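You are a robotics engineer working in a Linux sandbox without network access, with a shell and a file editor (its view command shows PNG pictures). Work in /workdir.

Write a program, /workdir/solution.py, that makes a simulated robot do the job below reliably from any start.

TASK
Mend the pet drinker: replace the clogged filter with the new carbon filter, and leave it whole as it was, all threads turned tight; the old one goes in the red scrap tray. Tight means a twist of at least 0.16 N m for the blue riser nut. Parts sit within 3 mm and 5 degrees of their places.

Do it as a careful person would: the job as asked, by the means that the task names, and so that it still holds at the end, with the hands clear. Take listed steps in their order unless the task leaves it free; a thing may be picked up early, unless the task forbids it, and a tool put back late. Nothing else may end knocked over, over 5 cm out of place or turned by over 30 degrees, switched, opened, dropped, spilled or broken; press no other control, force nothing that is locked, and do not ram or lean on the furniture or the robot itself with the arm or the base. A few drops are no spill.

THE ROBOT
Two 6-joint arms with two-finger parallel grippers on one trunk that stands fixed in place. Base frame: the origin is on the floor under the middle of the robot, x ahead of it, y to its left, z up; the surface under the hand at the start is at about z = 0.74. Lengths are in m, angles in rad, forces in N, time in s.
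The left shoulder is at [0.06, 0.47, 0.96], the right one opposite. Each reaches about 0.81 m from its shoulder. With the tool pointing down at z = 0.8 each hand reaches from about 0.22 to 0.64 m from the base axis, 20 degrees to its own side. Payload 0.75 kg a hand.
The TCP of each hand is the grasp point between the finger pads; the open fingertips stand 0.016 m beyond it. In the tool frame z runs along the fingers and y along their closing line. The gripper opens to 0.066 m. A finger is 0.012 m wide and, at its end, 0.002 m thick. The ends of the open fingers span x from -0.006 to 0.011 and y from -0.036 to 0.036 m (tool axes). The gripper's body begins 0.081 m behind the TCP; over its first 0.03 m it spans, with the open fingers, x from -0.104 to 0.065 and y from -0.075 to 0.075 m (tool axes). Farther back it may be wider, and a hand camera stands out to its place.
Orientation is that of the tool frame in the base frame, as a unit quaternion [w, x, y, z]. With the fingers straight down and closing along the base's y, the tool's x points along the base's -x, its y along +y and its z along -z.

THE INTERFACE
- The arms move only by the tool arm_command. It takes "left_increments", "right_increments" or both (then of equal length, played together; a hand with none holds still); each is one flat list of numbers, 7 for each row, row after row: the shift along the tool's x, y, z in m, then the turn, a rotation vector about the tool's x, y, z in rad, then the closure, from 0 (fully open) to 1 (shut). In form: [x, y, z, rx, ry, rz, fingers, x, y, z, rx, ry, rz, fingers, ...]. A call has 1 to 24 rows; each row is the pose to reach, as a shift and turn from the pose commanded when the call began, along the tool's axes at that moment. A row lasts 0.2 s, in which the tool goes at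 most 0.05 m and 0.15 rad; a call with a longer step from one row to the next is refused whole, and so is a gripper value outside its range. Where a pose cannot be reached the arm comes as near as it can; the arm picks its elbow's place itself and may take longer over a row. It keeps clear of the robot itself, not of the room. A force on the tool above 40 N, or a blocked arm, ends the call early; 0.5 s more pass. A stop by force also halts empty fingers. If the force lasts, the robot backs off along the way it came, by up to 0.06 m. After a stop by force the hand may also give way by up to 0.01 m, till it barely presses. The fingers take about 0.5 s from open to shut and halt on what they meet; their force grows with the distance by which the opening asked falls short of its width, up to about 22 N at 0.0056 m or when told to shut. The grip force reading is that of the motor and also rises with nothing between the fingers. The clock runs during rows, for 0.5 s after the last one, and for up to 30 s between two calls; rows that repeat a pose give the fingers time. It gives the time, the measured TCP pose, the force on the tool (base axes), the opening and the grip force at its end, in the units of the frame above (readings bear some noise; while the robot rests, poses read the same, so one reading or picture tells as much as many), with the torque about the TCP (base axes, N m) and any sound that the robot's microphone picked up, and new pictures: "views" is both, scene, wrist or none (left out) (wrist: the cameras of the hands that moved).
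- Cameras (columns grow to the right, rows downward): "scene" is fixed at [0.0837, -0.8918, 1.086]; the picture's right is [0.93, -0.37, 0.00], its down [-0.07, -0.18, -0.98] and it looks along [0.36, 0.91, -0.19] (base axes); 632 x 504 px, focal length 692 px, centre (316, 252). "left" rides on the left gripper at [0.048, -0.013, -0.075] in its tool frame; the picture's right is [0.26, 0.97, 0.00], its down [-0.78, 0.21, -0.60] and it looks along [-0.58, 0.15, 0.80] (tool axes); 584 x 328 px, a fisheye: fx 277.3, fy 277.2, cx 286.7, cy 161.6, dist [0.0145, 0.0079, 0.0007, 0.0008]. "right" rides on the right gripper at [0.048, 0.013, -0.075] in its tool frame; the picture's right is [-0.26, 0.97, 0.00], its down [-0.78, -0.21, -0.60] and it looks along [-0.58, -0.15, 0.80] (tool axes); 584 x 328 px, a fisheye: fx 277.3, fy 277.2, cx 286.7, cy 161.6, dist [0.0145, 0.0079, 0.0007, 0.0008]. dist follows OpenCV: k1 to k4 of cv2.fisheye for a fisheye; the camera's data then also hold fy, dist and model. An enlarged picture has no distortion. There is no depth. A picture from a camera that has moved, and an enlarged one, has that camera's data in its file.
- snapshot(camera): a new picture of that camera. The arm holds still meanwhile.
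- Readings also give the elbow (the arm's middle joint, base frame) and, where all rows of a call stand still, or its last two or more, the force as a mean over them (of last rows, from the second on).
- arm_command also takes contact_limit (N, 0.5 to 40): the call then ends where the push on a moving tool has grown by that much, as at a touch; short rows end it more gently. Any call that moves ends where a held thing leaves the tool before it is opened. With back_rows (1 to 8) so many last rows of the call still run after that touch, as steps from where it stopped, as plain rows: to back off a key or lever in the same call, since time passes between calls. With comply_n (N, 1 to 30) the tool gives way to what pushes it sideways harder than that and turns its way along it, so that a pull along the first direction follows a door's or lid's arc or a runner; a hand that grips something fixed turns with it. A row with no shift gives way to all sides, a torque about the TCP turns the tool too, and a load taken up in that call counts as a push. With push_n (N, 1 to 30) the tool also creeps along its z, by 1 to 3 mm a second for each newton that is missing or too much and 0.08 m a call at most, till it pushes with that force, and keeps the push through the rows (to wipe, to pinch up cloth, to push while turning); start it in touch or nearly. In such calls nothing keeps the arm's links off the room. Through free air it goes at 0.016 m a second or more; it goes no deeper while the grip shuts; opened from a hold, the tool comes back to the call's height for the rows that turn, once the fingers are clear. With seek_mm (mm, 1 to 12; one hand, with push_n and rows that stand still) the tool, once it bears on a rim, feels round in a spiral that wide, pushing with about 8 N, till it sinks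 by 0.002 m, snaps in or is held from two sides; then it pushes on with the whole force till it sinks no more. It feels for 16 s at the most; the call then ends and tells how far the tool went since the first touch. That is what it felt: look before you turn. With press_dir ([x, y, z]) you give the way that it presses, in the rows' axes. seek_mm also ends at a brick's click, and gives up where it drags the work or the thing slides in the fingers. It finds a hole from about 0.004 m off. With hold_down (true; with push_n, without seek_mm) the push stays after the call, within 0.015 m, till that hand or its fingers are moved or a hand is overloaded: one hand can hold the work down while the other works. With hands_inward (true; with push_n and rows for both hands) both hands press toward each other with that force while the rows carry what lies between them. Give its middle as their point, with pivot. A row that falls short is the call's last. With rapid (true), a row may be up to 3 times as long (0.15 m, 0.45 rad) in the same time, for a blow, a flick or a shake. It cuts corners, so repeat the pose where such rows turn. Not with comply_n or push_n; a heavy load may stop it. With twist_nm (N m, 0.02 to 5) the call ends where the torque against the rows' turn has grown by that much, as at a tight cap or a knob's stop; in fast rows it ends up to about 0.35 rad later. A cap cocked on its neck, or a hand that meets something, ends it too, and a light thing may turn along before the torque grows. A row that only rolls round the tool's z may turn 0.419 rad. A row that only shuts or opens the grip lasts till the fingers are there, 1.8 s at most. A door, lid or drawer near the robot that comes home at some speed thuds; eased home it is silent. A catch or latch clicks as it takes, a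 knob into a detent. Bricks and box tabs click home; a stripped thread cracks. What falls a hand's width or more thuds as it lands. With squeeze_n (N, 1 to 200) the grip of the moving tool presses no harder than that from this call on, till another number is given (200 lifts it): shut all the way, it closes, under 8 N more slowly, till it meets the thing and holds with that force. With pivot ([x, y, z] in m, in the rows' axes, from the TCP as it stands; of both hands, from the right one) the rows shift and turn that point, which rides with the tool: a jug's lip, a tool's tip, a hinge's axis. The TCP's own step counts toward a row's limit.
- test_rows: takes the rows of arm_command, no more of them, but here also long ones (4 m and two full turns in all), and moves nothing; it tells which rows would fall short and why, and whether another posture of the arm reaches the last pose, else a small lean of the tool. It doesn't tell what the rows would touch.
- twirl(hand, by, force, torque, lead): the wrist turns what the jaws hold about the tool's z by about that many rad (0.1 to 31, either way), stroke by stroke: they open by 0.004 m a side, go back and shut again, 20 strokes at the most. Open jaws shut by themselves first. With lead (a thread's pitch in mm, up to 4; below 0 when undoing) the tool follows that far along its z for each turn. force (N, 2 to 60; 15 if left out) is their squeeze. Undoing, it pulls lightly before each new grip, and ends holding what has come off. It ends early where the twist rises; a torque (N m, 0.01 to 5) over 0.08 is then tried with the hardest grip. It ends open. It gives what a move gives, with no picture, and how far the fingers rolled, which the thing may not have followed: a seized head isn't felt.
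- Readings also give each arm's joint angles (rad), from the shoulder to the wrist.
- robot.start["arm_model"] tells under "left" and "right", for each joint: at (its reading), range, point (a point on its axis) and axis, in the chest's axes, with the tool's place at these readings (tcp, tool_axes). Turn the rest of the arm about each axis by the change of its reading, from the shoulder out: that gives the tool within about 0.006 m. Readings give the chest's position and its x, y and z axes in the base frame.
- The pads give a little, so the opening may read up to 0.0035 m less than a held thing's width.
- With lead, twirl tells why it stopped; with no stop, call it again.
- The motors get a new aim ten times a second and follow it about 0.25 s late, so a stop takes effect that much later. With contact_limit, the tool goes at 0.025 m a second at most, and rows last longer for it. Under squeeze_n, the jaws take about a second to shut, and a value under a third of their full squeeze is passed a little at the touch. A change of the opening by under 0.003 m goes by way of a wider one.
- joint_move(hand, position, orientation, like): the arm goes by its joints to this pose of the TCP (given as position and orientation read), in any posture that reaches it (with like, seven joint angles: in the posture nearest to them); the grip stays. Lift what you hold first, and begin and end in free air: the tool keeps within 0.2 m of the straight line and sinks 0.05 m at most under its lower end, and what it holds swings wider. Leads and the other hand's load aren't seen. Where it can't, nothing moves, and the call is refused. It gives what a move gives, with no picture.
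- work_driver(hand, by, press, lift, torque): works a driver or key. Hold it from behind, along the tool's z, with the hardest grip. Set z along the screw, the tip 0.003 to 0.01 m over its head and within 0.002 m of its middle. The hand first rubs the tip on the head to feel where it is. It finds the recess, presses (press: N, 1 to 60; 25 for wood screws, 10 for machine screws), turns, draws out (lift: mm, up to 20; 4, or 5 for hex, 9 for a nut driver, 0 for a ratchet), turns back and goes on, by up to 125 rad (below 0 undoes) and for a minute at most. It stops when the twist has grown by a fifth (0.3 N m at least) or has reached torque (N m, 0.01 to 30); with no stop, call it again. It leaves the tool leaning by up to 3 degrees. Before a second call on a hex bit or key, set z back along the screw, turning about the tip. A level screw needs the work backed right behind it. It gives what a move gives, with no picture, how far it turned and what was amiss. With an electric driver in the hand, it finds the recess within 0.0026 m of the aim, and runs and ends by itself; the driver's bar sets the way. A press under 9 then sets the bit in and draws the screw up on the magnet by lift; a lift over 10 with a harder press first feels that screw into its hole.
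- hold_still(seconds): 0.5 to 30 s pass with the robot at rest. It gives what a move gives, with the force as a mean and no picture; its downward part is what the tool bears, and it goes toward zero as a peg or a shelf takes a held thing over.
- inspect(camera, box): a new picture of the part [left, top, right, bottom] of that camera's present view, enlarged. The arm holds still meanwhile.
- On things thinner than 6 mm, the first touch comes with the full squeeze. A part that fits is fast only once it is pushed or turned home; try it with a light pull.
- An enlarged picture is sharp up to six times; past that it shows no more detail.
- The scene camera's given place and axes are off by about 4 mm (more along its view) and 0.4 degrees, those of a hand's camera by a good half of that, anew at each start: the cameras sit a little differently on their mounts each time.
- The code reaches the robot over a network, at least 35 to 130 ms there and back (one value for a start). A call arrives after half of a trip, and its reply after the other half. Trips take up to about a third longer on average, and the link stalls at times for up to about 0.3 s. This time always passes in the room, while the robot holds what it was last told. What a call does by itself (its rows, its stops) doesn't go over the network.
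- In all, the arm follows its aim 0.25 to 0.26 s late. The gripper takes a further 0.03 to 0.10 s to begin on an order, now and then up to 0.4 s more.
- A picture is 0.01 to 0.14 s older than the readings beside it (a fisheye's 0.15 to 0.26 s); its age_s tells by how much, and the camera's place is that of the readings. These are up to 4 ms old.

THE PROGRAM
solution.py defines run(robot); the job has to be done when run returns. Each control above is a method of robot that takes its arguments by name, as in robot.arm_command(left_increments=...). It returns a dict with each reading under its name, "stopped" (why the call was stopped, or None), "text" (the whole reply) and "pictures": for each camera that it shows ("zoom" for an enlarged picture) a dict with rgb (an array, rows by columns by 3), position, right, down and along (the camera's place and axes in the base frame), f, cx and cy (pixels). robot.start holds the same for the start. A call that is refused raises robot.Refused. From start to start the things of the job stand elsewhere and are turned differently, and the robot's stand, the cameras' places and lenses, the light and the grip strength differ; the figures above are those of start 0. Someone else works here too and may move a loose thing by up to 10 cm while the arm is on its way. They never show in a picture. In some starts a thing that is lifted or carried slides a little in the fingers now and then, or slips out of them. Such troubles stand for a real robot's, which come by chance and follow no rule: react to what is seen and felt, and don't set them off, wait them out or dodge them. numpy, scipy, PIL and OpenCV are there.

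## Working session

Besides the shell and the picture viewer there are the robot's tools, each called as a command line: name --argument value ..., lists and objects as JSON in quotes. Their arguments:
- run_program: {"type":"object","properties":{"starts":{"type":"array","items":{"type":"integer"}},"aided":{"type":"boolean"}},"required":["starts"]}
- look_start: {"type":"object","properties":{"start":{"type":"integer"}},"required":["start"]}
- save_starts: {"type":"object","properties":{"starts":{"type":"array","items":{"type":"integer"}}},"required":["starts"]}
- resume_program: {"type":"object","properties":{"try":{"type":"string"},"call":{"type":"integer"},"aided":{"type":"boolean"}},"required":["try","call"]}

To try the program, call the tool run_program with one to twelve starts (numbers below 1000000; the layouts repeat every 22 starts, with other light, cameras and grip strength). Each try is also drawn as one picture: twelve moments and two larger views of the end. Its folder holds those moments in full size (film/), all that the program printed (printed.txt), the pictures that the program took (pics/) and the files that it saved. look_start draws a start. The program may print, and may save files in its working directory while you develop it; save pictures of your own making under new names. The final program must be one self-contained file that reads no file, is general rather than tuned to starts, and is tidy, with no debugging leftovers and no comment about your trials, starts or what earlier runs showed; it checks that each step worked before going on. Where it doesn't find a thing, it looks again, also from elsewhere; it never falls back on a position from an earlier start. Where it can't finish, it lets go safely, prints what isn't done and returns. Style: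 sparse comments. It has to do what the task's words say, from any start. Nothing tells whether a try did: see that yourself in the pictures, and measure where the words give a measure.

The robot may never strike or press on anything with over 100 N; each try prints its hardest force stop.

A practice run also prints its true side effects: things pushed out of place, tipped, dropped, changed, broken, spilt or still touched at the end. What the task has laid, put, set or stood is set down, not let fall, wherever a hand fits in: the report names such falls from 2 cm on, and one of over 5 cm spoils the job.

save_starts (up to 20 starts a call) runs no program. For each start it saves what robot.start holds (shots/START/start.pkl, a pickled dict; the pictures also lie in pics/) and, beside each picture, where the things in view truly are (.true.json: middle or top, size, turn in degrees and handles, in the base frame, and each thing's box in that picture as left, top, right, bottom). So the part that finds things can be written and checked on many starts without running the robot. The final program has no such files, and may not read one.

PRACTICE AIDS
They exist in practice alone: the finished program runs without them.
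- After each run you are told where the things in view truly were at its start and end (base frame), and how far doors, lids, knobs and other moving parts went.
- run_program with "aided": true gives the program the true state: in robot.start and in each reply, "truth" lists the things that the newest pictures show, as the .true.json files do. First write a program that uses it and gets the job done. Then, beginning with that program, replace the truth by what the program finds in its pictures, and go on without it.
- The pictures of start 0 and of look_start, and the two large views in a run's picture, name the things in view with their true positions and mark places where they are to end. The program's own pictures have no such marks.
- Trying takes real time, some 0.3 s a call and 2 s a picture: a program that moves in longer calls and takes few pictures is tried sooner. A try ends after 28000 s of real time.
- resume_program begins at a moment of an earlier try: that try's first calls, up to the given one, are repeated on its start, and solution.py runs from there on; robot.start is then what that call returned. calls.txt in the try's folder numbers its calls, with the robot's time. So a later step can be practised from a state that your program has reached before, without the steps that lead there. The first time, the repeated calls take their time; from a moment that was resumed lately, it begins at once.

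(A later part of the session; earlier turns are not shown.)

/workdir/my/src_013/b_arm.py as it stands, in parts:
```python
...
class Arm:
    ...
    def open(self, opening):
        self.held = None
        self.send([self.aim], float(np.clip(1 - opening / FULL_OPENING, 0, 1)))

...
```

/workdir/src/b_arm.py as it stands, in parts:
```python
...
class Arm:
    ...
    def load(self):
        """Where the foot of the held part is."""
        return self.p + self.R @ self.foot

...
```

```bash
cd /workdir && sed -n 268,315p src/d_job.py && cat src/c_see.py && cat src/dbg.py
```

```text
        for lean in islice(self.leans(self.right, NEW, self.loose[NEW], slack=0.02), 1):
            with suppress(Setback):
                self.over(self.right, NEW, lean)

    # Handling

    def grip(self, arm, part, place, R):
        p = self.grip_pose(part, place, R)
        arm.move((at(p, arm.p[2]), R), (p + UP * 0.008, R), closure=1 - (part.hub + 0.02) / FULL_OPENING, step=0.015)
        arm.move((p + UP * MM, R), step=0.004)
        arm.settle(p, R)
        arm.grasp(part)
        arm.foot = arm.R.T @ (place - arm.p)

    def take(self, arm, part, lean=0.0):
        place, R = self.over(arm, part, lean)
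        self.grip(arm, part, place, R)
        arm.move((arm.p + UP * 0.02, arm.R), step=0.007)
        return self.in_hand(arm)

    def let_go(self, arm, z):
        arm.set_jaws(arm.opening + 0.014)
        arm.move((at(arm.p, z), arm.R), step=0.015)
        arm.set_jaws(FULL_OPENING)

    def set_down(self, arm, spot, R):
        part = arm.held
        self.travel(arm, spot + UP * 0.04 - R @ arm.foot, R)
        found = self.in_hand(arm)
        if found and part.fold and 3 < found.tilt < 20:
            R = rot(np.cross(found.axis, UP)) @ arm.R
        arm.move((spot + UP * 0.009 - R @ arm.foot, R), step=0.012)
        arm.settle(spot + UP * 0.009 - R @ arm.foot, R, across=2 * MM, height=4 * MM)
        arm.lower(spot - UP * 3 * MM, beyond=0, contact_limit=15)
        self.loose[part] = at(arm.load, spot[2])
        self.let_go(arm, arm.p[2] + 0.04)
        found = self.sight(arm.look(), part, self.loose[part])
        if not found:
            raise Setback(f'the {part.name} is not where it was put')
        self.loose[part] = at(found.p, spot[2])

    def park(self, arm, lean=0.0, spot=None):
        """Puts the held part down on a free place of the board."""
        part = arm.held
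        for taker in self.right if part is OLD else self.left, arm if arm is self.left else None, None:
            spot = self.free_spot(part, arm, lean, taker) if spot is None else spot
        R = None if spot is None else self.hold(arm, part, spot, lean)
        if R is None:


BOARD, RISER_TOP = 0.749, 0.895
ROUND = np.arange(96) * np.pi / 48
LOBED = 1 + 0.074 * np.cos(8 * ROUND)
SQUARE = (np.cos(ROUND + np.pi / 4) ** 12 + np.sin(ROUND + np.pi / 4) ** 12) ** (-1 / 12)


def tint(*weights):
    return lambda rgb: rgb @ np.array(weights, np.float32) / (rgb.sum(-1) + 40)


ORANGE, GREEN, BLUE, RED = tint(1, 0, -1), tint(-0.5, 1, -0.5), tint(-1, 0, 1), tint(1, -1, 0)


def whiteness(rgb):
    return 0.5 * np.log(cv2.morphologyEx(rgb.min(-1), cv2.MORPH_CLOSE, np.ones((5, 5), np.uint8)) + 60)


class Part:
    """A thing's shape. Lengths are given in mm and heights count from its foot.

    profile: radius and height of the rings that make its outline; swell: their shape, if not round
    marks: radius, height and number of each ring of dark marks; fold: how often its look repeats in a turn
    hub: width where it is gripped; tips: height of the fingertips then
    hollow: radius within its rim; mouth: height of its bore's lower end
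    """

    def __init__(self, name, radius, height, seat=BOARD, hollow=0, hub=0, tips=0, mouth=0, fold=0,
                 colour=None, edge=None, profile=(), swell=1, pattern=0, upright=5, marks=(), mark_size=0):
        self.name, self.seat, self.fold, self.upright = name, seat, fold, upright
        self.colour, self.edge = colour, edge or colour
        self.radius, self.height, self.hollow, self.hub, self.tips, self.mouth, self.pattern, self.mark_size = (
            np.array([radius, height, hollow, hub, tips, mouth, pattern, mark_size]) * MM)
        self.marks = [(r * MM, z * MM, count) for r, z, count in marks]
        self.rings = np.array([circle(r * MM * swell, z * MM, 96) for r, z in profile])


CAP = Part('cap', 11, 17, 0.888, hub=21, tips=3, upright=200, colour=ORANGE, profile=[(11, 0), (11, 12.5), (9.8, 14.3), (5, 16.3)])
LEAF = Part('leaf', 31, 14, 0.873, hub=23, tips=9.5, fold=8, colour=GREEN, profile=[(29, 0), (29, 3)], swell=LOBED, pattern=29)
NUT = Part('nut', 17, 13, 0.860, hub=32, tips=3, upright=200, colour=BLUE, profile=[(16.6, 0), (16.6, 12.5)])
DISH = Part('dish', 87, 17, 0.843, hollow=76, hub=27, tips=8, fold=24, marks=[(66.6, 3, 24)], mark_size=8)
SIEVE = Part('sieve', 62, 22, 0.821, hub=25, tips=14, mouth=8, fold=6, mark_size=5,
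             marks=[(22, 9, 12), (30, 8.3, 18), (38, 7.5, 24), (46, 6.5, 30)])
OLD = Part('clogged filter', 55, 22, 0.807, hub=25, tips=13.5, fold=6, colour=ORANGE, edge=whiteness,
           profile=[(55, 0), (55, 10)], pattern=49)
NEW = Part('new filter', 55, 22, 0.807, hub=25, tips=13.5, fold=6, colour=whiteness, profile=[(55, 0), (55, 10)], pattern=35)
TANK = Part('tank', 85, 85, upright=500, colour=BLUE, profile=[(83, 3), (85, 85)])
TRAY = Part('tray', 90, 30, fold=4, upright=300, colour=RED, profile=[(70, 0), (71, 30)], swell=SQUARE, pattern=84)


class Sighting:
    """Where a part's foot is, and how the part is turned."""

    def __init__(self, x, support):
        self.p, self.yaw, self.support = np.array(x[:3]), x[5], support
        self.axis = rot([x[3], x[4], 0])[:, 2]
        self.tilt = float(np.degrees(np.arccos(min(1.0, self.axis[2]))))


def placed(points, x):
    return points @ (rot([x[3], x[4], 0]) @ rot([0, 0, x[5]])).T + x[:3]


def refine(misses, x, pull):
    """Least squares in which large misses count for little."""
    for _ in range(3):
        weight = 1 / np.hypot(1, misses(x) / max(0.7, 1.5 * np.median(np.abs(misses(x)))))
        x = least_squares(lambda y: np.r_[misses(y) * weight, pull(y)], x, x_scale=[1, 1, 1, 20, 20, 20], max_nfev=3).x
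    return x


def dark_spots(view, size):
    """Middles of the dark marks narrower than size pixels on a lighter ground."""
    k = int(size) // 2 * 2 + 3
    grey = cv2.GaussianBlur(view.grey, (0, 0), 0.6)
    ground = cv2.morphologyEx(grey, cv2.MORPH_CLOSE, np.ones((k, k), np.uint8))
    depth = 1 - grey / (ground + 1)
    deepest = cv2.dilate(depth, np.ones((5, 5), np.uint8))
    dark = (depth > np.maximum(0.2, deepest / 2)) & (ground > 45)
    count, labels, stats, _ = cv2.connectedComponentsWithStats(dark.astype(np.uint8))
    spots = []
    for i in range(1, count):
        x, y, w, h, area = stats[i]
        box = np.s_[max(y - 1, 0):y + h + 1, max(x - 1, 0):x + w + 1]
        if area < 3 + (size / 9) ** 2 or max(w, h) > 2 * k or not view.clear[box].all():
            continue
        weight = cv2.dilate((labels[box] == i).astype(np.uint8), np.ones((3, 3))) * np.clip(depth[box] - 0.1, 0, 1)
        rows, columns = np.indices(weight.shape)
        spots.append(np.array([(columns * weight).sum(), (rows * weight).sum()]) / weight.sum() + [x - 1, y - 1])
    return np.array(spots).reshape(-1, 2)


def fit_marks(view, part, spots, x):
    model = np.concatenate([circle(*ring) for ring in part.marks])
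    for tolerance in np.array([0.75, 0.5, 0.25, 0.12, 0.09]) * part.mark_size:
        uv = view.project(placed(model, x))
        gaps = np.linalg.norm(uv[:, None] - spots[None], axis=2)
        good = gaps.min(1) < tolerance * view.scale(x[:3]) + 0.3
        if good.sum() < 7 * len(part.marks):
            return None
        seen = spots[gaps.argmin(1)[good]]
        x = refine(lambda y: (view.project(placed(model[good], y)) - seen).ravel(), x, lambda y: y[3:5] * 2)
    around = placed(model[:, None] + circle(0.8 * part.mark_size, 0, 8), x)
    return Sighting(x, good.sum() / (view.shows(view.project(around)).all(1) | good).sum())


def see_marks(view, part, near, spread):
    """Sightings of a part by its rings of marks."""
    radius, height, _ = part.marks[-1]
    spots = dark_spots(view, part.mark_size * view.f[0] / max(view.t[2] - near[2], 0.07))
    spots = spots[np.linalg.norm(view.on_level(spots, near[2] + height)[:, :2] - near[:2], axis=1) < spread + part.radius]
    P = view.on_level(spots, near[2] + height)[:, :2]
    i, j = np.triu_indices(len(P), 1)
    length = np.linalg.norm(P[j] - P[i], axis=1)
    i, j, length = (a[(length > 0.6 * radius) & (length < 1.7 * radius)] for a in (i, j, length))
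    middle, across = (P[i] + P[j]) / 2, unit_normals(P[j] - P[i]) * np.sqrt(radius ** 2 - length ** 2 / 4)[:, None]
    centres = np.r_[middle + across, middle - across]
    centres = centres[np.linalg.norm(centres - near[:2], axis=1) < spread]
    centres = centres[::len(centres) // 3000 + 1]
    yaws = np.arange(24) * 2 * np.pi / part.fold / 24
    score = np.zeros((len(centres), len(yaws)))
    for radius, height, count in part.marks:
        d = view.on_level(spots, near[2] + height)[None, :, :2] - centres[:, None]
        off = (np.linalg.norm(d, axis=2) - radius) / (0.6 * part.mark_size)
        beat = np.exp(1j * count * np.arctan2(d[..., 1], d[..., 0]) - off ** 2).sum(1)
        score += (beat[:, None] * np.exp(-1j * count * yaws)).real
    for _ in range(6 if len(centres) else 0):
        k, turn = np.unravel_index(np.argmax(score), score.shape)
        yield fit_marks(view, part, spots, np.r_[centres[k], near[2], 0, 0, yaws[turn]])
        score[np.linalg.norm(centres - centres[k], axis=1) < 0.5 * part.mark_size] = -1


def likely_places(view, part, shade, near, spread):
    """Places where a round patch of the part's size and colour stands out, best first."""
    cell = part.radius / 8
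    steps = np.arange(-int(spread / cell) - 12, int(spread / cell) + 13) * cell
    grid = np.dstack([*np.meshgrid(steps, steps), np.full((len(steps),) * 2, part.rings[:2, 0, 2].max())]) + near
    uv = view.project(grid)
    seen = view.shows(uv).astype(np.float32)
    values = sample(shade, uv)
    plan = np.maximum(values - np.median(values[seen > 0] if seen.any() else 0), 0) * seen
    r = np.hypot(*np.mgrid[-12:13, -12:13])
    inner, outer = (cv2.filter2D(plan, -1, ring / ring.sum()) / (cv2.filter2D(seen, -1, ring / ring.sum()) + 0.2)
                    for ring in ((r > 4) & (r < 7.9), (r > 8.5) & (r < 11)))
    score = np.where(np.linalg.norm(grid[..., :2] - near[:2], axis=2) < spread, inner - outer, -1)
    peaks = (score == cv2.dilate(score, np.ones((5, 5)))) & (score > 0.03)
    return [at(p, near[2]) for p in grid[peaks][np.argsort(-score[peaks])[:5]]]


def pattern_yaw(view, part, shade, x):
    uv = view.project(placed(circle(part.pattern, part.rings[-1, 0, 2], 240), np.r_[x[:5], 0]))
    seen = view.shows(uv)
    values = sample(shade, uv) * seen
    beat = (values - values.sum() / max(seen.sum(), 1)) * seen * np.exp(1j * part.fold * np.arange(240) * np.pi / 120)
    return np.angle(beat.sum()) / part.fold


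def outline(view, part, x):
    """The part's points that make its outline in the picture, and the outline's normals."""
    rings = view.project(placed(part.rings, x))
    normals = unit_normals(np.roll(rings[0], 1, 0) - np.roll(rings[0], -1, 0))
    return part.rings[np.argmax((rings * normals).sum(-1), 0), np.arange(96)], normals


def best_match(view, part, shade, place):
    """The place nearby at which most of the outline falls on edges."""
    points, normals = outline(view, part, np.r_[place, 0, 0, 0])
    cell = part.radius / 24
    places = place + np.mgrid[-10:11, -10:11, 0:1].reshape(3, -1).T * cell
    uv, across = view.project(points + places[:, None]), normals * max(cell * view.scale(place), 1.5)
    fall = np.clip(sample(shade, uv - across) - sample(shade, uv + across), -0.06, 0.06)
    return places[np.argmax((fall * view.shows(uv)).sum(1))]


def fit_outline(view, part, shade, place):
    x = np.r_[place, 0, 0, 0]
    for step, reach in enumerate(np.array([3, 2, 1, 0.5, 0.4]) * (1.1 * MM + part.radius / 22)):
        if part.fold and step < 4:
            x[5] = pattern_yaw(view, part, shade, x)
        points, normals = outline(view, part, x)
        uv = view.project(placed(points, x))
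        offsets, strength = find_edges(shade, uv, normals, max(reach * view.scale(x[:3]), 2.5))
        found = uv + offsets[:, None] * normals
        found += find_edges(view.smooth, found, normals, 2)[0][:, None] * normals
        seen = view.shows(uv)
        good = seen & view.shows(found) & (strength > max(0.025, 0.3 * np.percentile(strength * seen, 80)))
        if good.sum() < 20:
            return None

        def misses(y):
            return ((view.project(placed(points, y)) - found) * normals).sum(1)[good]

        firm = np.array([150, *part.upright * np.ones(2)]) * (8 if step < 2 else 1)
        x = refine(misses, x, lambda y, yaw=x[5]: np.r_[(y[2:5] - [place[2], 0, 0]) * firm, y[5] - yaw])
    close = np.abs(misses(x)) < 0.7 + (0.7 * MM + part.radius / 200) * view.scale(x[:3])
    return Sighting(x, close.sum() / max(seen.sum(), 36))


def soiled(view, filter_seen):
    """Tells whether a filter's pad is browner than its white rim."""
    tints = []
    for ring in circle(48 * MM, 9 * MM), circle(53 * MM, 10 * MM):
        uv = view.project(filter_seen.p + ring @ rot(np.cross(UP, filter_seen.axis)).T)
        tints.append(np.median(sample(ORANGE(view.smooth), uv)[view.shows(uv)]))
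    return tints[0] - tints[1] > 0.06


def see_outline(view, part, near, spread):
    """Sightings of a part by its outline."""
    rgb = view.smooth
    edge = part.edge(rgb)
    places = [near] + likely_places(view, part, part.colour(rgb), near, spread)
    for place in chain(places, (best_match(view, part, edge, place) for place in places[:4])):
        found = fit_outline(view, part, edge, place)
        if found and 0.3 < found.support < 0.9:
            found = max(found, fit_outline(view, part, edge, at(found.p, near[2])) or found, key=lambda s: s.support)
        if found and part.edge is whiteness and soiled(view, found) != (part is OLD):
            continue
        yield found


def see(view, part, near, spread=0.015, rise=0.012):
    """The part within spread of near and within rise of that height, or None."""
    near, enough, best = np.array(near, float), 0.62 if spread < 0.05 or part.marks else 0.75, None
    for found in (see_marks if part.marks else see_outline)(view, part, near, spread):
        if found and found.support > enough and flat(found.p, near) < spread + 0.005 and abs(found.p[2] - near[2]) < rise:
            best, enough = found, found.support + 0.05
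            if enough > 0.9:
                break
    return best


import pickle, time, traceback, functools
np.set_printoptions(precision=1, suppress=True, linewidth=200)
LOG, TRUTH, OUT, NOW = [], {}, [], dict(n=0, t=0, tag='')
NAMES = {'cap': 'orange spout cap', 'leaf': 'green leaf spout', 'nut': 'blue riser nut', 'dish': 'white drinking dish', 'sieve': 'steel hair sieve', 'clogged filter': 'clogged filter', 'new filter': 'carbon filter', 'tank': 'pet drinker tank', 'tray': 'red scrap tray'}
def say(*a):
    OUT.append('%3d %4.0f ' % (NOW['n'], NOW['t']) + ' '.join(str(x) for x in a))
    open('trace.txt', 'a').write(OUT[-1] + '\n')
class Spy:
    def __init__(self, robot):
        self._r = robot; self.start = robot.start; self.Refused = robot.Refused
        self.note(robot.start)
    def note(self, r):
        for t in r.get('truth', []) or []: TRUTH[t['name']] = t
        NOW['t'] = r.get('time', NOW['t'])
    def __getattr__(self, name):
        f = getattr(self._r, name)
        def call(**kw):
            r = f(**kw); NOW['n'] += 1; self.note(r)
            extra = [l for l in r['text'].split('\n') if not l.startswith(('time:', 'left_', 'right_', 'chest', 'left joints allow', 'right joints allow')) and 'times; it has an f' not in l and l.strip() and not l.startswith(('stops so far', 'stopped in'))]
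            if extra or r.get('stopped'): say('   !!', r.get('stopped'), ' / '.join(extra))
            if name == 'arm_command':
                s = 'left' if 'left_increments' in kw else 'right'
                say('      .', s[0], len(kw[s + '_increments']) // 7, np.array(r[s + '_position']) * 1e3, 'j7 %.2f op %.1f' % (r[s + '_joint angles'][6], r[s + '_opening'] * 1e3), 'F', r[s + '_ft_force'], 'Tz', r[s + '_ft_torque'][2])
            return r
        return call
_see = see
def see(view, part, near, spread=0.015, rise=0.012):
    t = time.process_time(); f = _see(view, part, near, spread, rise); T = TRUTH.get(NAMES[part.name])
    if NOW.get('rgb') is not view.rgb:
        NOW['rgb'] = view.rgb
        LOG.append(dict(n=NOW['n'], tag=NOW['tag'], view=dict({k: v for k, v in view.__dict__.items() if k not in ('grey', 'smooth', 'clear')}, rgb=cv2.imencode('.webp', view.rgb, [cv2.IMWRITE_WEBP_QUALITY, 97])[1]), asks=[]))
    LOG[-1]['asks'].append(dict(part=part.name, near=np.array(near), spread=spread, rise=rise, clear=np.packbits(view.clear), found=f and dict(f.__dict__), truth=T))
    say('    see', part.name, np.array(near) * 1e3, f and ((f.p - near) * 1e3, np.degrees(f.axis[:2]), 'yaw %.1f sup %.2f' % (np.degrees(f.yaw), f.support)), T and (T.get('centre'), T.get('yaw'), T.get('tilt')), '%.1fs' % (time.process_time() - t))
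    return f
def _wrap(cls, name, depth):
    f = getattr(cls, name)
    def g(self, *a, **k):
        say(' ' * depth + name, *[x.name if isinstance(x, Part) else x.side if isinstance(x, Arm) else np.round(x, 3).tolist() if isinstance(x, (float, np.ndarray)) and np.ndim(x) < 2 else '' for x in a])
        if depth == 0: NOW['tag'] = name + ' ' + (a[0].name if a else '')
        try: return f(self, *a, **k)
        except Trouble as e:
            say(' ' * depth + 'TROUBLE in', name, e); raise
    g.__name__ = name; setattr(cls, name, g)
for _n in 'survey remove scrap fit free_hand'.split(): _wrap(Job, _n, 0)
for _n in 'search locate over over_tank let_go over_tray pass_on park press_cap work_in draw_off lay_in_tray grip set_down slip_on unscrew tighten cinch regrip_nut'.split(): _wrap(Job, _n, 2)
_persist = Job.persist
def persist(self, step, part):
    state = {k: v for k, v in self.__dict__.items() if k not in ('robot', 'left', 'right', 'busy', 'stack', 'loose', 'yaws', 'to_do')}
    pickle.dump(dict(job=state, to_do=[(f.__name__, p.name) for f, p in self.to_do], busy=self.busy.side, stack=[p.name for p in self.stack], loose={p.name: v for p, v in self.loose.items()}, yaws={p.name: v for p, v in self.yaws.items()},
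        arms={a.side: {k: v for k, v in a.__dict__.items() if k not in ('robot', 'lens')} for a in (self.left, self.right)}),
        open('state_%d_%s_%s.pkl' % (NOW['n'], getattr(step, '__name__', ''), part.name.split()[0]), 'wb'))
    return _persist(self, step, part)
Job.persist = persist
_run = run
def run(robot):
    try: _run(Spy(robot))
    except Trouble as e: print('TROUBLE', e)
    except Exception: say(traceback.format_exc()); print(traceback.format_exc()[-700:])
    finally:
        pickle.dump(LOG, open('log.pkl', 'wb'))
```

```bash
cd /workdir && ls && ls -d 03* && ls 034_*/ && cat my/mock.py my/mc.py my/dip.py
```

```text
build.sh
my
pics
runs
shots
solution.py
src
start0ls: cannot access '03*': No such file or directory
```

```bash
cd /workdir && ls runs | tail -35 && cat my/mock.py my/mc.py my/dip.py; df -h /workdir | tail -1
```

```text
032_start233
032_start35
032_start41
032_start52005
032_start66013
032_start66019
032_start66022
033_start66024
033_start66025
033_start66026
033_start66027
033_start66028
033_start66029
033_start66030
033_start66031
033_start66032
033_start66033
033_start66034
033_start66035
034_start66036
034_start66037
034_start66038
034_start66039
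034_start66040
034_start66041
034_start66042
034_start66043
034_start66044
034_start66045
035_start52005
035_start66013
035_start66035
035_start66039
035_start66041
035_start66042
import pickle,json,sys,time,traceback
for f in ('a_geom','b_arm','c_see','d_job'): exec(compile(open('/workdir/src/%s.py'%f).read(),f,'exec'))
np.set_printoptions(precision=3,suppress=True,linewidth=200)
NAMES = {CAP: 'orange spout cap', LEAF: 'green leaf spout', NUT: 'blue riser nut', DISH: 'white drinking dish', SIEVE: 'steel hair sieve', OLD: 'clogged filter', NEW: 'carbon filter', TANK: 'pet drinker tank', TRAY: 'red scrap tray'}
class Mock:
    class Refused(Exception): pass
    def __init__(s,n):
        s.start=pickle.load(open('/workdir/shots/%d/start.pkl'%n,'rb')); s.start['text']=''
        T={}
        for c in('scene','left','right'):
            for t in json.load(open('/workdir/shots/%d/pics/000_%s.true.json'%(n,c)))['things']: T[t['name']]=t
        tank=np.array(T['pet drinker tank']['centre'][:2]); s.pos={}
        for p in (CAP,LEAF,NUT,DISH,SIEVE,OLD): s.pos[p]=at(tank,p.seat)
        s.pos[TANK]=at(tank,BOARD); s.pos[NEW]=at(T['carbon filter']['centre'],BOARD); s.pos[TRAY]=at(T['red scrap tray']['centre'],BOARD)
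        s.k={a:Arm(s,a) for a in('left','right')}; s.aim={a:s.k[a].q.copy() for a in s.k}; s.q={a:s.k[a].q.copy() for a in s.k}
        s.op={a:.066 for a in s.k}; s.held={a:None for a in s.k}; s.t=0; s.n=0; s.pics=0; s.notes=[]; s.log=[]; s.tag=''
        s.turns=0.; s.w={}
    def reply(s,stopped=None):
        r=dict(stopped=stopped,text=s.text,time=s.t); s.n+=1; s.text=''
        for a,k in s.k.items():
            p,R,_=k.forward(s.q[a]); q=np.zeros(7); q[JOINTS]=s.q[a]
            r.update({a+'_joint angles':q,a+'_position':p,a+'_orientation':np.roll(Rotation.from_matrix(R).as_quat(),1),a+'_opening':s.op[a],a+'_ft_force':[0,0,s.f.get(a,0)],a+'_ft_torque':[0,0,s.tz]})
        return r
    f={}; tz=0; text=''
    def note(s,x):
        if x not in s.notes: s.notes.append(x)
    def arm_command(s,**kw):
        a='left' if 'left_increments' in kw else 'right'; k=s.k[a]; rows=np.reshape(kw[a+'_increments'],(-1,7))
        assert 1<=len(rows)<=24
        p0,R0,_=k.forward(s.aim[a]); lp,lR=p0,R0; stopped=None; s.f={}; s.tz=0
        for r in rows:
            p,R=p0+R0@r[:3],R0@rot(r[3:6]); rv=rotvec(lR.T@R)
            assert np.linalg.norm(p-lp)<=.0501,('step',np.linalg.norm(p-lp))
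            assert np.linalg.norm(rv)<=.1501 or (np.hypot(*rv[:2])<1e-6 and abs(rv[2])<.419),('turn',rv)
            assert 0<=r[6]<=1
            lp,lR=p,R; s.aim[a]=k.joints_for(p,R,s.aim[a]); j7=s.q[a][5]
            s.q[a]=np.clip(s.q[a],s.aim[a]-PLAY,s.aim[a]+PLAY); s.t+=.2
            p1,R1,_=k.forward(s.q[a])
            s.w[a]=min(s.w.get(a,(9,'')),(round(s.q[a][4],2),s.tag))
            if np.linalg.norm(k.forward(s.aim[a])[0]-p)>.003: s.note('short %s %s'%(a,s.tag))
            want=(1-r[6])*.066; h=s.held[a]
            if h and want>h[0].hub+.002:
                part=h[0]; P=s.pos[part]
                if flat(P,s.pos[TANK])<.006: s.pos[part]=at(s.pos[TANK],part.seat if part is not NUT else NUT.seat+np.clip(s.turns*LEAD,0,THREAD))
                else:
                    if P[2]-BOARD>.008: s.note('drop %s %.3f'%(part.name,P[2]-BOARD))
                    s.pos[part]=at(P,TRAY_FLOOR if flat(P,s.pos[TRAY])<.03 else BOARD)
                s.held[a]=h=None
            if not h and want<.01:
                c=[(abs(P[2]+part.tips-(p1+R1[:,2]*TIP)[2]),i,part) for i,(part,P) in enumerate(s.pos.items()) if part.hub and flat(P,p1)<.008]
                if c and min(c)[0]<.006: part=min(c)[2]; s.held[a]=h=(part,R1.T@(s.pos[part]-p1))
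            s.op[a]=h[0].hub if h else want
            if h:
                s.pos[h[0]]=p1+R1@h[1]
                floor=(h[0].seat+(s.turns*LEAD if h[0] is NUT else 0)) if flat(p1,s.pos[TANK])<.02 else TRAY_FLOOR if flat(p1,s.pos[TRAY])<.03 else BOARD
                s.f={a:max(0,floor-s.pos[h[0]][2])*3000}
                if h[0] is CAP and s.f[a]>8: s.text='heard: snap'
                if h[0] is NUT and flat(p1,s.pos[TANK])<.01:
                    s.turns=min(s.turns+s.q[a][5]-j7,THREAD/LEAD)
                    if s.turns<0:
                        s.turns=0; s.tz=.5
                        if 'twist_nm' in kw: stopped='twist'; break
            pts=hand_points(s.op[a])@R1.T+p1
            for part,P in s.pos.items():
                if h and part is h[0]: continue
                top=P[2]+(part.height if part is TANK or part is TRAY else part.tips-.002)
                d=np.linalg.norm(pts[:,:2]-P[:2],axis=1)
                hit=(d<part.radius)&(pts[:,2]<top)&(d>(.068 if part is TRAY else .02))
                if hit.any() and flat(p1,P)>.02: s.note('hand hits %s in %s'%(part.name,s.tag))
                if h and flat(P,s.pos[h[0]])>.012 and flat(P,s.pos[h[0]])<part.radius+h[0].radius and s.pos[h[0]][2]<P[2]+part.height: s.note('%s hits %s in %s'%(h[0].name,part.name,s.tag))
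            o='left' if a=='right' else 'right'; d=flat(p1,s.k[o].forward(s.q[o])[0])
            if d<.2: s.note('hands close in %s'%s.tag)
        s.t+=.7
        return s.reply(stopped)
    def hold_still(s,seconds):
        s.t+=seconds; return s.reply()
    def inspect(s,camera,box):
        s.pics+=1; s.t+=.3; s.n+=1; z=2.
        b=np.array(box); L=s.k[camera].lens; ang=lambda u,c: np.tan((u-c)/277.)
        f=584/(ang(b[2],L.c[0])-ang(b[0],L.c[0]))
        return dict(text='',pictures=dict(zoom=dict(rgb=np.zeros((380,584,3),np.uint8),right=[1,0,0],down=[0,1,0],along=[0,0,1],position=[0,0,0],f=f,cx=-ang(b[0],L.c[0])*f,cy=-ang(b[1],L.c[1])*f)))
def see(view,part,near,spread=.015,rise=.012):
    P=M.pos[part]; uv=view.project(P+circle(part.radius*.8,0,16))
    vis=(uv>0).all(1)&(uv<view.grey.shape[::-1]).all(1)
    if flat(P,near)<spread+.005 and abs(P[2]-near[2])<rise and vis.mean()>.5: return Sighting(np.r_[P,0,0,0],1)
    M.note('miss %s in %s'%(part.name,M.tag))
Arm.find_mount=lambda s:setattr(s,'mounted',True)
_p=Job.persist
def persist(s,step,part):
    M.tag=step.__name__+' '+part.name; _p(s,step,part); M.log.append('%s%s %d'%(part.name[:4],np.round((M.pos[part]-M.pos[TANK])[:2]*1e3).astype(int).tolist(),M.t))
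Job.persist=persist
for n in ([int(x) for x in sys.argv[1:]] or range(22)):
    M=Mock(n); t=time.process_time(); print('==',n,'tank',M.pos[TANK][:2],'new',(M.pos[NEW]-M.pos[TANK])[:2])
    try: run(M)
    except Exception as e: print(M.tag); traceback.print_exc(limit=-3,file=sys.stdout)
    print('  ',' '.join(M.log)); print('   calls',M.n,'pics',M.pics,'t %.0f cpu %.0f'%(M.t,time.process_time()-t),M.notes,M.w)
import sys,io,contextlib,os
src=open('/workdir/my/mock.py').read().split("for n in ([int(x)")[0]
exec(src)
def free(M,part,xy,gap=.003):
    lo,hi=M.mid+BOARD_SPAN
    if (xy<lo+part.radius*.5).any() or (xy>hi-part.radius*.5).any(): return False
    return all(o is part or flat(P,xy)>(o.radius if o is not TRAY else .08)+part.radius+gap for o,P in M.pos.items() if P[2]<.76)
_ac=Mock.arm_command
def arm_command(s,**kw):
    a='left' if 'left_increments' in kw else 'right'; h=s.held[a]; rows=np.reshape(kw[a+'_increments'],(-1,7))
    if h and h[0] is NUT and not s.drifted and s.turns>3:
        s.drifted=True; d=s.rng.normal(0,.006,2); d*=min(1,.0125/np.linalg.norm(d)); s.ev.append('drift %s'%np.round(d*1e3))
        s.pend=d
    if s.pend is not None and not h:
        for p,P in s.pos.items():
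            if p is not TANK and flat(P,s.pos[TANK])<.02: s.pos[p]=P+np.r_[s.pend,0]
        s.pos[TANK]=s.pos[TANK]+np.r_[s.pend,0]; s.pend=None
    if h and len(rows)>8 and len(kw)==1 and s.intravel and s.rng.random()<s.pslip:
        k=s.rng.integers(2,len(rows)); r=_ac(s,**{a+'_increments':np.ravel(rows[:k])}); part=h[0]
        for i in range(200):
            xy=s.pos[part][:2]+s.rng.normal(0,.02+i*.0005,2)
            if free(s,part,xy): break
        else: return _ac(s,**kw)
        s.pos[part]=at(xy,BOARD); s.held[a]=None; s.op[a]=0; s.aim[a]=s.q[a].copy(); s.ev.append('slip %s %s'%(part.name,np.round((xy-s.mid)*1e3)))
        return s.reply('the held thing left the tool')
    return _ac(s,**kw)
Mock.arm_command=arm_command
_t=Job.travel
def travel(s,*a):
    M.intravel=True
    try: return _t(s,*a)
    finally: M.intravel=False
Job.travel=travel
_o=Job.over
def over(s,arm,part,lean=0.):
    if M.pmove and M.rng.random()<M.pmove*(3 if part is NEW else 1):
        for i in range(50):
            t=M.rng.uniform(0,7); xy=M.pos[part][:2]+M.rng.uniform(.04,.1)*np.array([np.cos(t),np.sin(t)])
            if free(M,part,xy,.01): M.pos[part]=at(xy,BOARD); M.pmove=0; M.ev.append('move %s %s'%(part.name,np.round((xy-M.mid)*1e3))); break
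    return _o(s,arm,part,lean)
Job.over=over
for seed in (range(int(sys.argv[1]),int(sys.argv[2])) if len(sys.argv)==3 and not os.environ.get('V') else map(int,sys.argv[1:])):
    M=Mock(seed%22); rng=M.rng=np.random.default_rng(seed); M.ev=[]; M.drifted=False; M.pend=None; M.intravel=False
    d=np.r_[rng.normal(0,.005,2),0]
    for p in M.pos: M.pos[p]=M.pos[p]+(d if p not in(NEW,TRAY) else d+np.r_[rng.normal(0,.005,2),0])
    M.mid=M.pos[TANK][:2].copy(); M.rng2=None; M.pslip=(.05*(seed//22%3==1) if seed<132 else .07*(seed//22%2)); M.pmove=(.1*(seed//22%3==2) if seed<132 else .15*(1-seed//22%2))
    out=io.StringIO(); t=time.process_time()
    with contextlib.redirect_stdout(out):
        try: run(M)
        except Exception: print('CRASH',traceback.format_exc(limit=-2).replace('\n',' '))
    L=out.getvalue().strip().split('\n'); ok=L[-1]=='The drinker is mended.' and flat(M.pos[OLD],M.pos[TRAY])<.02 and all(flat(M.pos[p],M.pos[TANK])<.002 for p in(NEW,SIEVE,DISH,NUT,LEAF,CAP))
    notes=[x for x in M.notes if not x.startswith('miss')]
    print(seed,seed%22,'OK' if ok else 'FAIL '+M.tag+': '+L[-1].split('Not done')[0],M.ev,notes,len(L)-1,'t%.0f cpu%.0f'%(M.t,time.process_time()-t),flush=True)
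    if os.environ.get('V'): print('\n'.join(L)); print(M.log); print({p.name:np.round((P[:2]-M.mid)*1e3).tolist() for p,P in M.pos.items()},M.mid)
def trials(self, part):
    global ELBOW_STEP
    arm = self.left
    self.over_tank()
    for mode, cs in (0.05, (16, 11, 7)), (9, (24, 20, 16, 12, 9, 6)), (0.05, (4,)):
        for c in cs:
            ELBOW_STEP = 0.05
            was = np.array(TRUTH['white drinking dish']['centre'])
            p = at(self.tank, RISER_TOP + TIP + c * MM)
            arm.move((at(p, max(p[2], HOVER)), posture()))
            q2 = arm.q[2]
            ELBOW_STEP = mode
            d = np.array([41, 210, 0]) / 214 * 0.0267
            arm.move((arm.p, posture()), (p + d, posture()), (p + 2 * d, posture()), step=0.035, touching=True)
            end = arm.p[2] - p[2]
            ELBOW_STEP = 0.05
            arm.move((at(arm.p, 0.945), posture()))
            arm.move((at(self.tank, 0.94), posture()))
            self.over_tank()
            moved = np.linalg.norm(np.array(TRUTH['white drinking dish']['centre']) - was) * 1e3
            print('%s c%d q%.2f end%+.0f moved %.0f' % ('slow' if mode < 1 else 'FAST', c, q2, end * 1e3, moved), end=' | ')
            if moved > 1.5: break
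_init = Job.__init__
def init(self, robot):
    _init(self, robot)
    self.to_do = [(self.remove, CAP), (self.remove, LEAF), (self.trials, NUT)]
Job.trials = trials
Job.__init__ = init
/dev/vda        252G  3.5G   78G   5% /
```

```bash
cd /workdir && d=$(ls -d runs/034_*66041*); echo $d; ls $d; ls $d/film; cat $d/printed.txt; sed -n 270,300p $d/calls.txt | cut -c1-260
```

```text
runs/034_start66041
calls.txt
film
film.png
pics
printed.txt
solution.py
00_0s.png
01_37s.png
02_61s.png
03_99s.png
04_142s.png
05_206s.png
06_257s.png
07_357s.png
08_499s.png
09_658s.png
10_731s.png
11_831s.png
the left hand met something: trying again
The drinker is mended.
270 468.6 s inspect
271 472.5 s arm_command
272 474.3 s hold_still
273 474.4 s inspect
274 475.5 s arm_command
275 480.9 s arm_command
276 486.4 s arm_command
277 491.8 s arm_command
278 495.2 s arm_command
279 496.7 s arm_command
280 498.5 s arm_command
281 500.4 s arm_command
282 501.4 s arm_command
283 503.2 s hold_still
284 503.3 s inspect
285 506.1 s arm_command
286 506.9 s arm_command
287 508.4 s arm_command
288 510.4 s arm_command
289 512.2 s hold_still
290 512.3 s inspect
291 514.6 s arm_command
292 514.7 s inspect
293 517.4 s arm_command
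294 517.5 s inspect
295 519.4 s arm_command
296 519.5 s inspect
297 524.6 s arm_command
298 524.7 s inspect
299 529.4 s arm_command
300 529.5 s inspect
```

```bash
cd /workdir && d=runs/034_start66041; ls $d/pics | grep -c png; ls $d/pics | sed -n 1,6p; python3 - <<'E'
import json,glob,numpy as np
np.set_printoptions(precision=4,suppress=True)
for i,f in enumerate(sorted(glob.glob('/workdir/runs/034_start66041/pics/*.json'))):
    if 'true' in f: continue
    j=json.load(open(f))
    print(f.split('/')[-1],np.array(j['position']),np.array(j['along']))
E
```

```text
90
000_left.json
000_left.png
000_right.json
000_right.png
000_scene.json
000_scene.png
000_left.json [0.1372 0.7953 1.1195] [ 0.5672  0.1405 -0.8115]
000_right.json [ 0.2994 -0.0498  1.0729] [ 0.5659 -0.1628 -0.8082]
000_scene.json [0.1757 0.0904 1.9609] [ 0.2077 -0.0386 -0.9774]
007_zoom.json [0.2517 0.0865 1.0878] [ 0.5707  0.1876 -0.7994]
011_zoom.json [0.4837 0.1396 1.0069] [ 0.568   0.1888 -0.8011]
013_zoom.json [0.4836 0.1397 1.0067] [ 0.5676  0.1891 -0.8013]
017_zoom.json [0.484  0.1389 1.011 ] [ 0.5572  0.1825 -0.8101]
021_zoom.json [ 0.3228 -0.0434  1.0158] [ 0.5775 -0.1663 -0.7992]
024_zoom.json [ 0.4309 -0.1453  1.0239] [ 0.57   -0.1557 -0.8067]
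026_zoom.json [0.325  0.0215 0.8762] [ 0.5237  0.606  -0.5987]
027_zoom.json [0.325  0.0216 0.8762] [ 0.5237  0.6061 -0.5986]
030_zoom.json [0.3153 0.0106 0.8727] [ 0.5106  0.6317 -0.5833]
036_zoom.json [0.4859 0.1387 1.0091] [ 0.5631  0.187  -0.8049]
047_zoom.json [0.373  0.4667 0.8884] [ 0.5625  0.1748 -0.8081]
054_zoom.json [0.3766 0.4688 0.8884] [ 0.5688  0.1683 -0.805 ]
058_zoom.json [0.4845 0.1371 1.0114] [ 0.5698  0.1844 -0.8009]
069_zoom.json [0.4461 0.4825 0.8939] [ 0.5643  0.1707 -0.8077]
077_zoom.json [0.4485 0.4873 0.8917] [ 0.56    0.1752 -0.8097]
081_zoom.json [0.484  0.1379 1.0088] [ 0.5688  0.1879 -0.8008]
092_zoom.json [0.5821 0.1503 0.9556] [-0.6173  0.0544 -0.7848]
098_zoom.json [0.5825 0.1502 0.9603] [-0.608   0.0468 -0.7925]
106_zoom.json [0.5821 0.1513 0.9596] [-0.6079  0.0411 -0.793 ]
114_zoom.json [0.5813 0.1501 0.9647] [-0.6061  0.0392 -0.7944]
124_zoom.json [0.5812 0.1511 0.9594] [-0.6119  0.0474 -0.7896]
134_zoom.json [0.5799 0.1516 0.9637] [-0.6154  0.0512 -0.7866]
140_zoom.json [0.5804 0.1526 0.9582] [-0.6172  0.0476 -0.7854]
152_zoom.json [0.5261 0.4844 0.8822] [ 0.5561  0.1711 -0.8134]
160_zoom.json [0.5291 0.4867 0.8807] [ 0.5602  0.1787 -0.8089]
164_zoom.json [0.4802 0.1397 1.0079] [ 0.5684  0.2006 -0.798 ]
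174_zoom.json [0.524  0.3522 0.8849] [ 0.5576  0.1788 -0.8106]
184_zoom.json [0.528  0.3499 0.8858] [ 0.571   0.1785 -0.8013]
187_zoom.json [0.4824 0.1417 1.0107] [ 0.5733  0.1884 -0.7974]
197_zoom.json [0.3571 0.3387 0.9018] [ 0.5587  0.1784 -0.8099]
203_zoom.json [0.3587 0.3373 0.8978] [ 0.5662  0.1791 -0.8046]
207_zoom.json [0.4846 0.1395 1.0111] [ 0.563   0.1848 -0.8055]
214_zoom.json [0.3292 0.1755 0.8981] [ 0.5687  0.1776 -0.8031]
222_zoom.json [0.3372 0.1773 0.8994] [ 0.5028  0.1792 -0.8456]
225_zoom.json [0.4843 0.1406 1.0139] [ 0.5599  0.1852 -0.8075]
227_zoom.json [0.3145 0.0548 0.8918] [ 0.5633  0.1871 -0.8048]
233_zoom.json [0.3245 0.0509 0.869 ] [ 0.5537  0.1924 -0.8102]
236_zoom.json [0.4847 0.1657 1.0148] [ 0.5638 -0.0942 -0.8205]
252_zoom.json [0.4842 0.1434 1.0168] [ 0.5693  0.1784 -0.8025]
254_zoom.json [0.3306 0.1787 0.8945] [ 0.5656  0.1777 -0.8053]
259_zoom.json [0.331  0.1785 0.8723] [ 0.5588  0.184  -0.8086]
261_zoom.json [0.3391 0.0586 0.8947] [ 0.5612  0.1874 -0.8062]
270_zoom.json [0.3416 0.0575 0.8947] [ 0.5569  0.1834 -0.8101]
273_zoom.json [0.3391 0.0174 0.8722] [ 0.5325  0.6036 -0.5934]
275_zoom.json [ 0.522  -0.1762  0.917 ] [ 0.6694  0.2723 -0.6912]
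278_zoom.json [0.3338 0.0196 0.8684] [ 0.5237  0.6121 -0.5925]
287_zoom.json [0.3353 0.0212 0.8544] [ 0.5196  0.6125 -0.5957]
289_zoom.json [ 0.5081 -0.1808  0.8899] [ 0.7432  0.3154 -0.5901]
291_zoom.json [ 0.5114 -0.1813  0.8839] [ 0.7435  0.3043 -0.5955]
298_zoom.json [ 0.5124 -0.1798  0.8809] [ 0.7419  0.2955 -0.6018]
300_zoom.json [ 0.5182 -0.1769  0.9231] [ 0.6844  0.2626 -0.6802]
304_zoom.json [0.4868 0.1362 0.9978] [ 0.5501  0.1957 -0.8119]
306_zoom.json [0.352  0.3364 0.8978] [ 0.5649  0.177  -0.806 ]
312_zoom.json [0.3585 0.3344 0.8765] [ 0.565   0.1826 -0.8046]
316_zoom.json [0.4843 0.1417 1.0034] [ 0.5568  0.1881 -0.8091]
328_zoom.json [0.4866 0.14   1.0075] [ 0.5398  0.2059 -0.8162]
334_zoom.json [0.4751 0.1303 1.0228] [ 0.5806  0.1585 -0.7986]
336_zoom.json [0.432  0.1504 1.0231] [ 0.5534  0.1856 -0.812 ]
338_zoom.json [0.5017 0.227  1.0138] [ 0.5539  0.1864 -0.8114]
340_zoom.json [0.4914 0.2213 1.0077] [ 0.5609  0.1788 -0.8083]
342_zoom.json [0.5648 0.4088 0.8915] [ 0.1439 -0.5516 -0.8216]
345_zoom.json [0.5536 0.4162 0.8897] [ 0.559   0.1756 -0.8104]
353_zoom.json [0.5531 0.4153 0.8656] [ 0.55    0.1847 -0.8145]
355_zoom.json [0.4925 0.2193 1.0087] [ 0.5492  0.2308 -0.8032]
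367_zoom.json [0.4944 0.219  1.0084] [ 0.543   0.2284 -0.808 ]
369_zoom.json [0.5291 0.4832 0.8865] [ 0.5618  0.1745 -0.8087]
371_zoom.json [0.5308 0.5204 0.8846] [ 0.563   0.1761 -0.8075]
380_zoom.json [0.5292 0.5213 0.8637] [ 0.5598  0.1836 -0.808 ]
382_zoom.json [0.4906 0.2203 1.0002] [ 0.5616  0.1935 -0.8044]
391_zoom.json [0.4918 0.2234 1.0095] [ 0.5582  0.1856 -0.8087]
395_zoom.json [0.5832 0.2138 0.9666] [-0.5409  0.3094 -0.7821]
402_zoom.json [0.5812 0.2137 0.9593] [-0.5383  0.3185 -0.7803]
411_zoom.json [0.5809 0.2117 0.9568] [-0.5365  0.3184 -0.7816]
418_zoom.json [0.5809 0.2115 0.9535] [-0.5374  0.3238 -0.7787]
429_zoom.json [0.5791 0.2097 0.9597] [-0.5383  0.32   -0.7796]
437_zoom.json [0.5778 0.2102 0.9523] [-0.5478  0.3241 -0.7713]
448_zoom.json [0.5772 0.2084 0.9464] [-0.5474  0.3306 -0.7688]
464_zoom.json [0.4872 0.2222 1.0111] [ 0.5623  0.1781 -0.8076]
466_zoom.json [0.4432 0.4821 0.8902] [ 0.5616  0.1751 -0.8086]
472_zoom.json [0.447  0.4845 0.8695] [ 0.5466  0.1831 -0.8172]
474_zoom.json [0.4858 0.2158 1.0062] [ 0.5459  0.2364 -0.8038]
484_zoom.json [0.4888 0.2135 1.0099] [ 0.5391  0.2507 -0.8041]
486_zoom.json [0.3786 0.4645 0.8871] [ 0.5711  0.1719 -0.8026]
492_zoom.json [0.3742 0.4669 0.865 ] [ 0.5566  0.1865 -0.8095]
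494_zoom.json [0.4833 0.2213 1.0005] [ 0.5598  0.1898 -0.8066]
506_zoom.json [0.4847 0.2217 1.0077] [ 0.5686  0.1892 -0.8005]
509_zoom.json [ 0.5165 -0.178   0.9145] [ 0.6733  0.2606 -0.6919]
```

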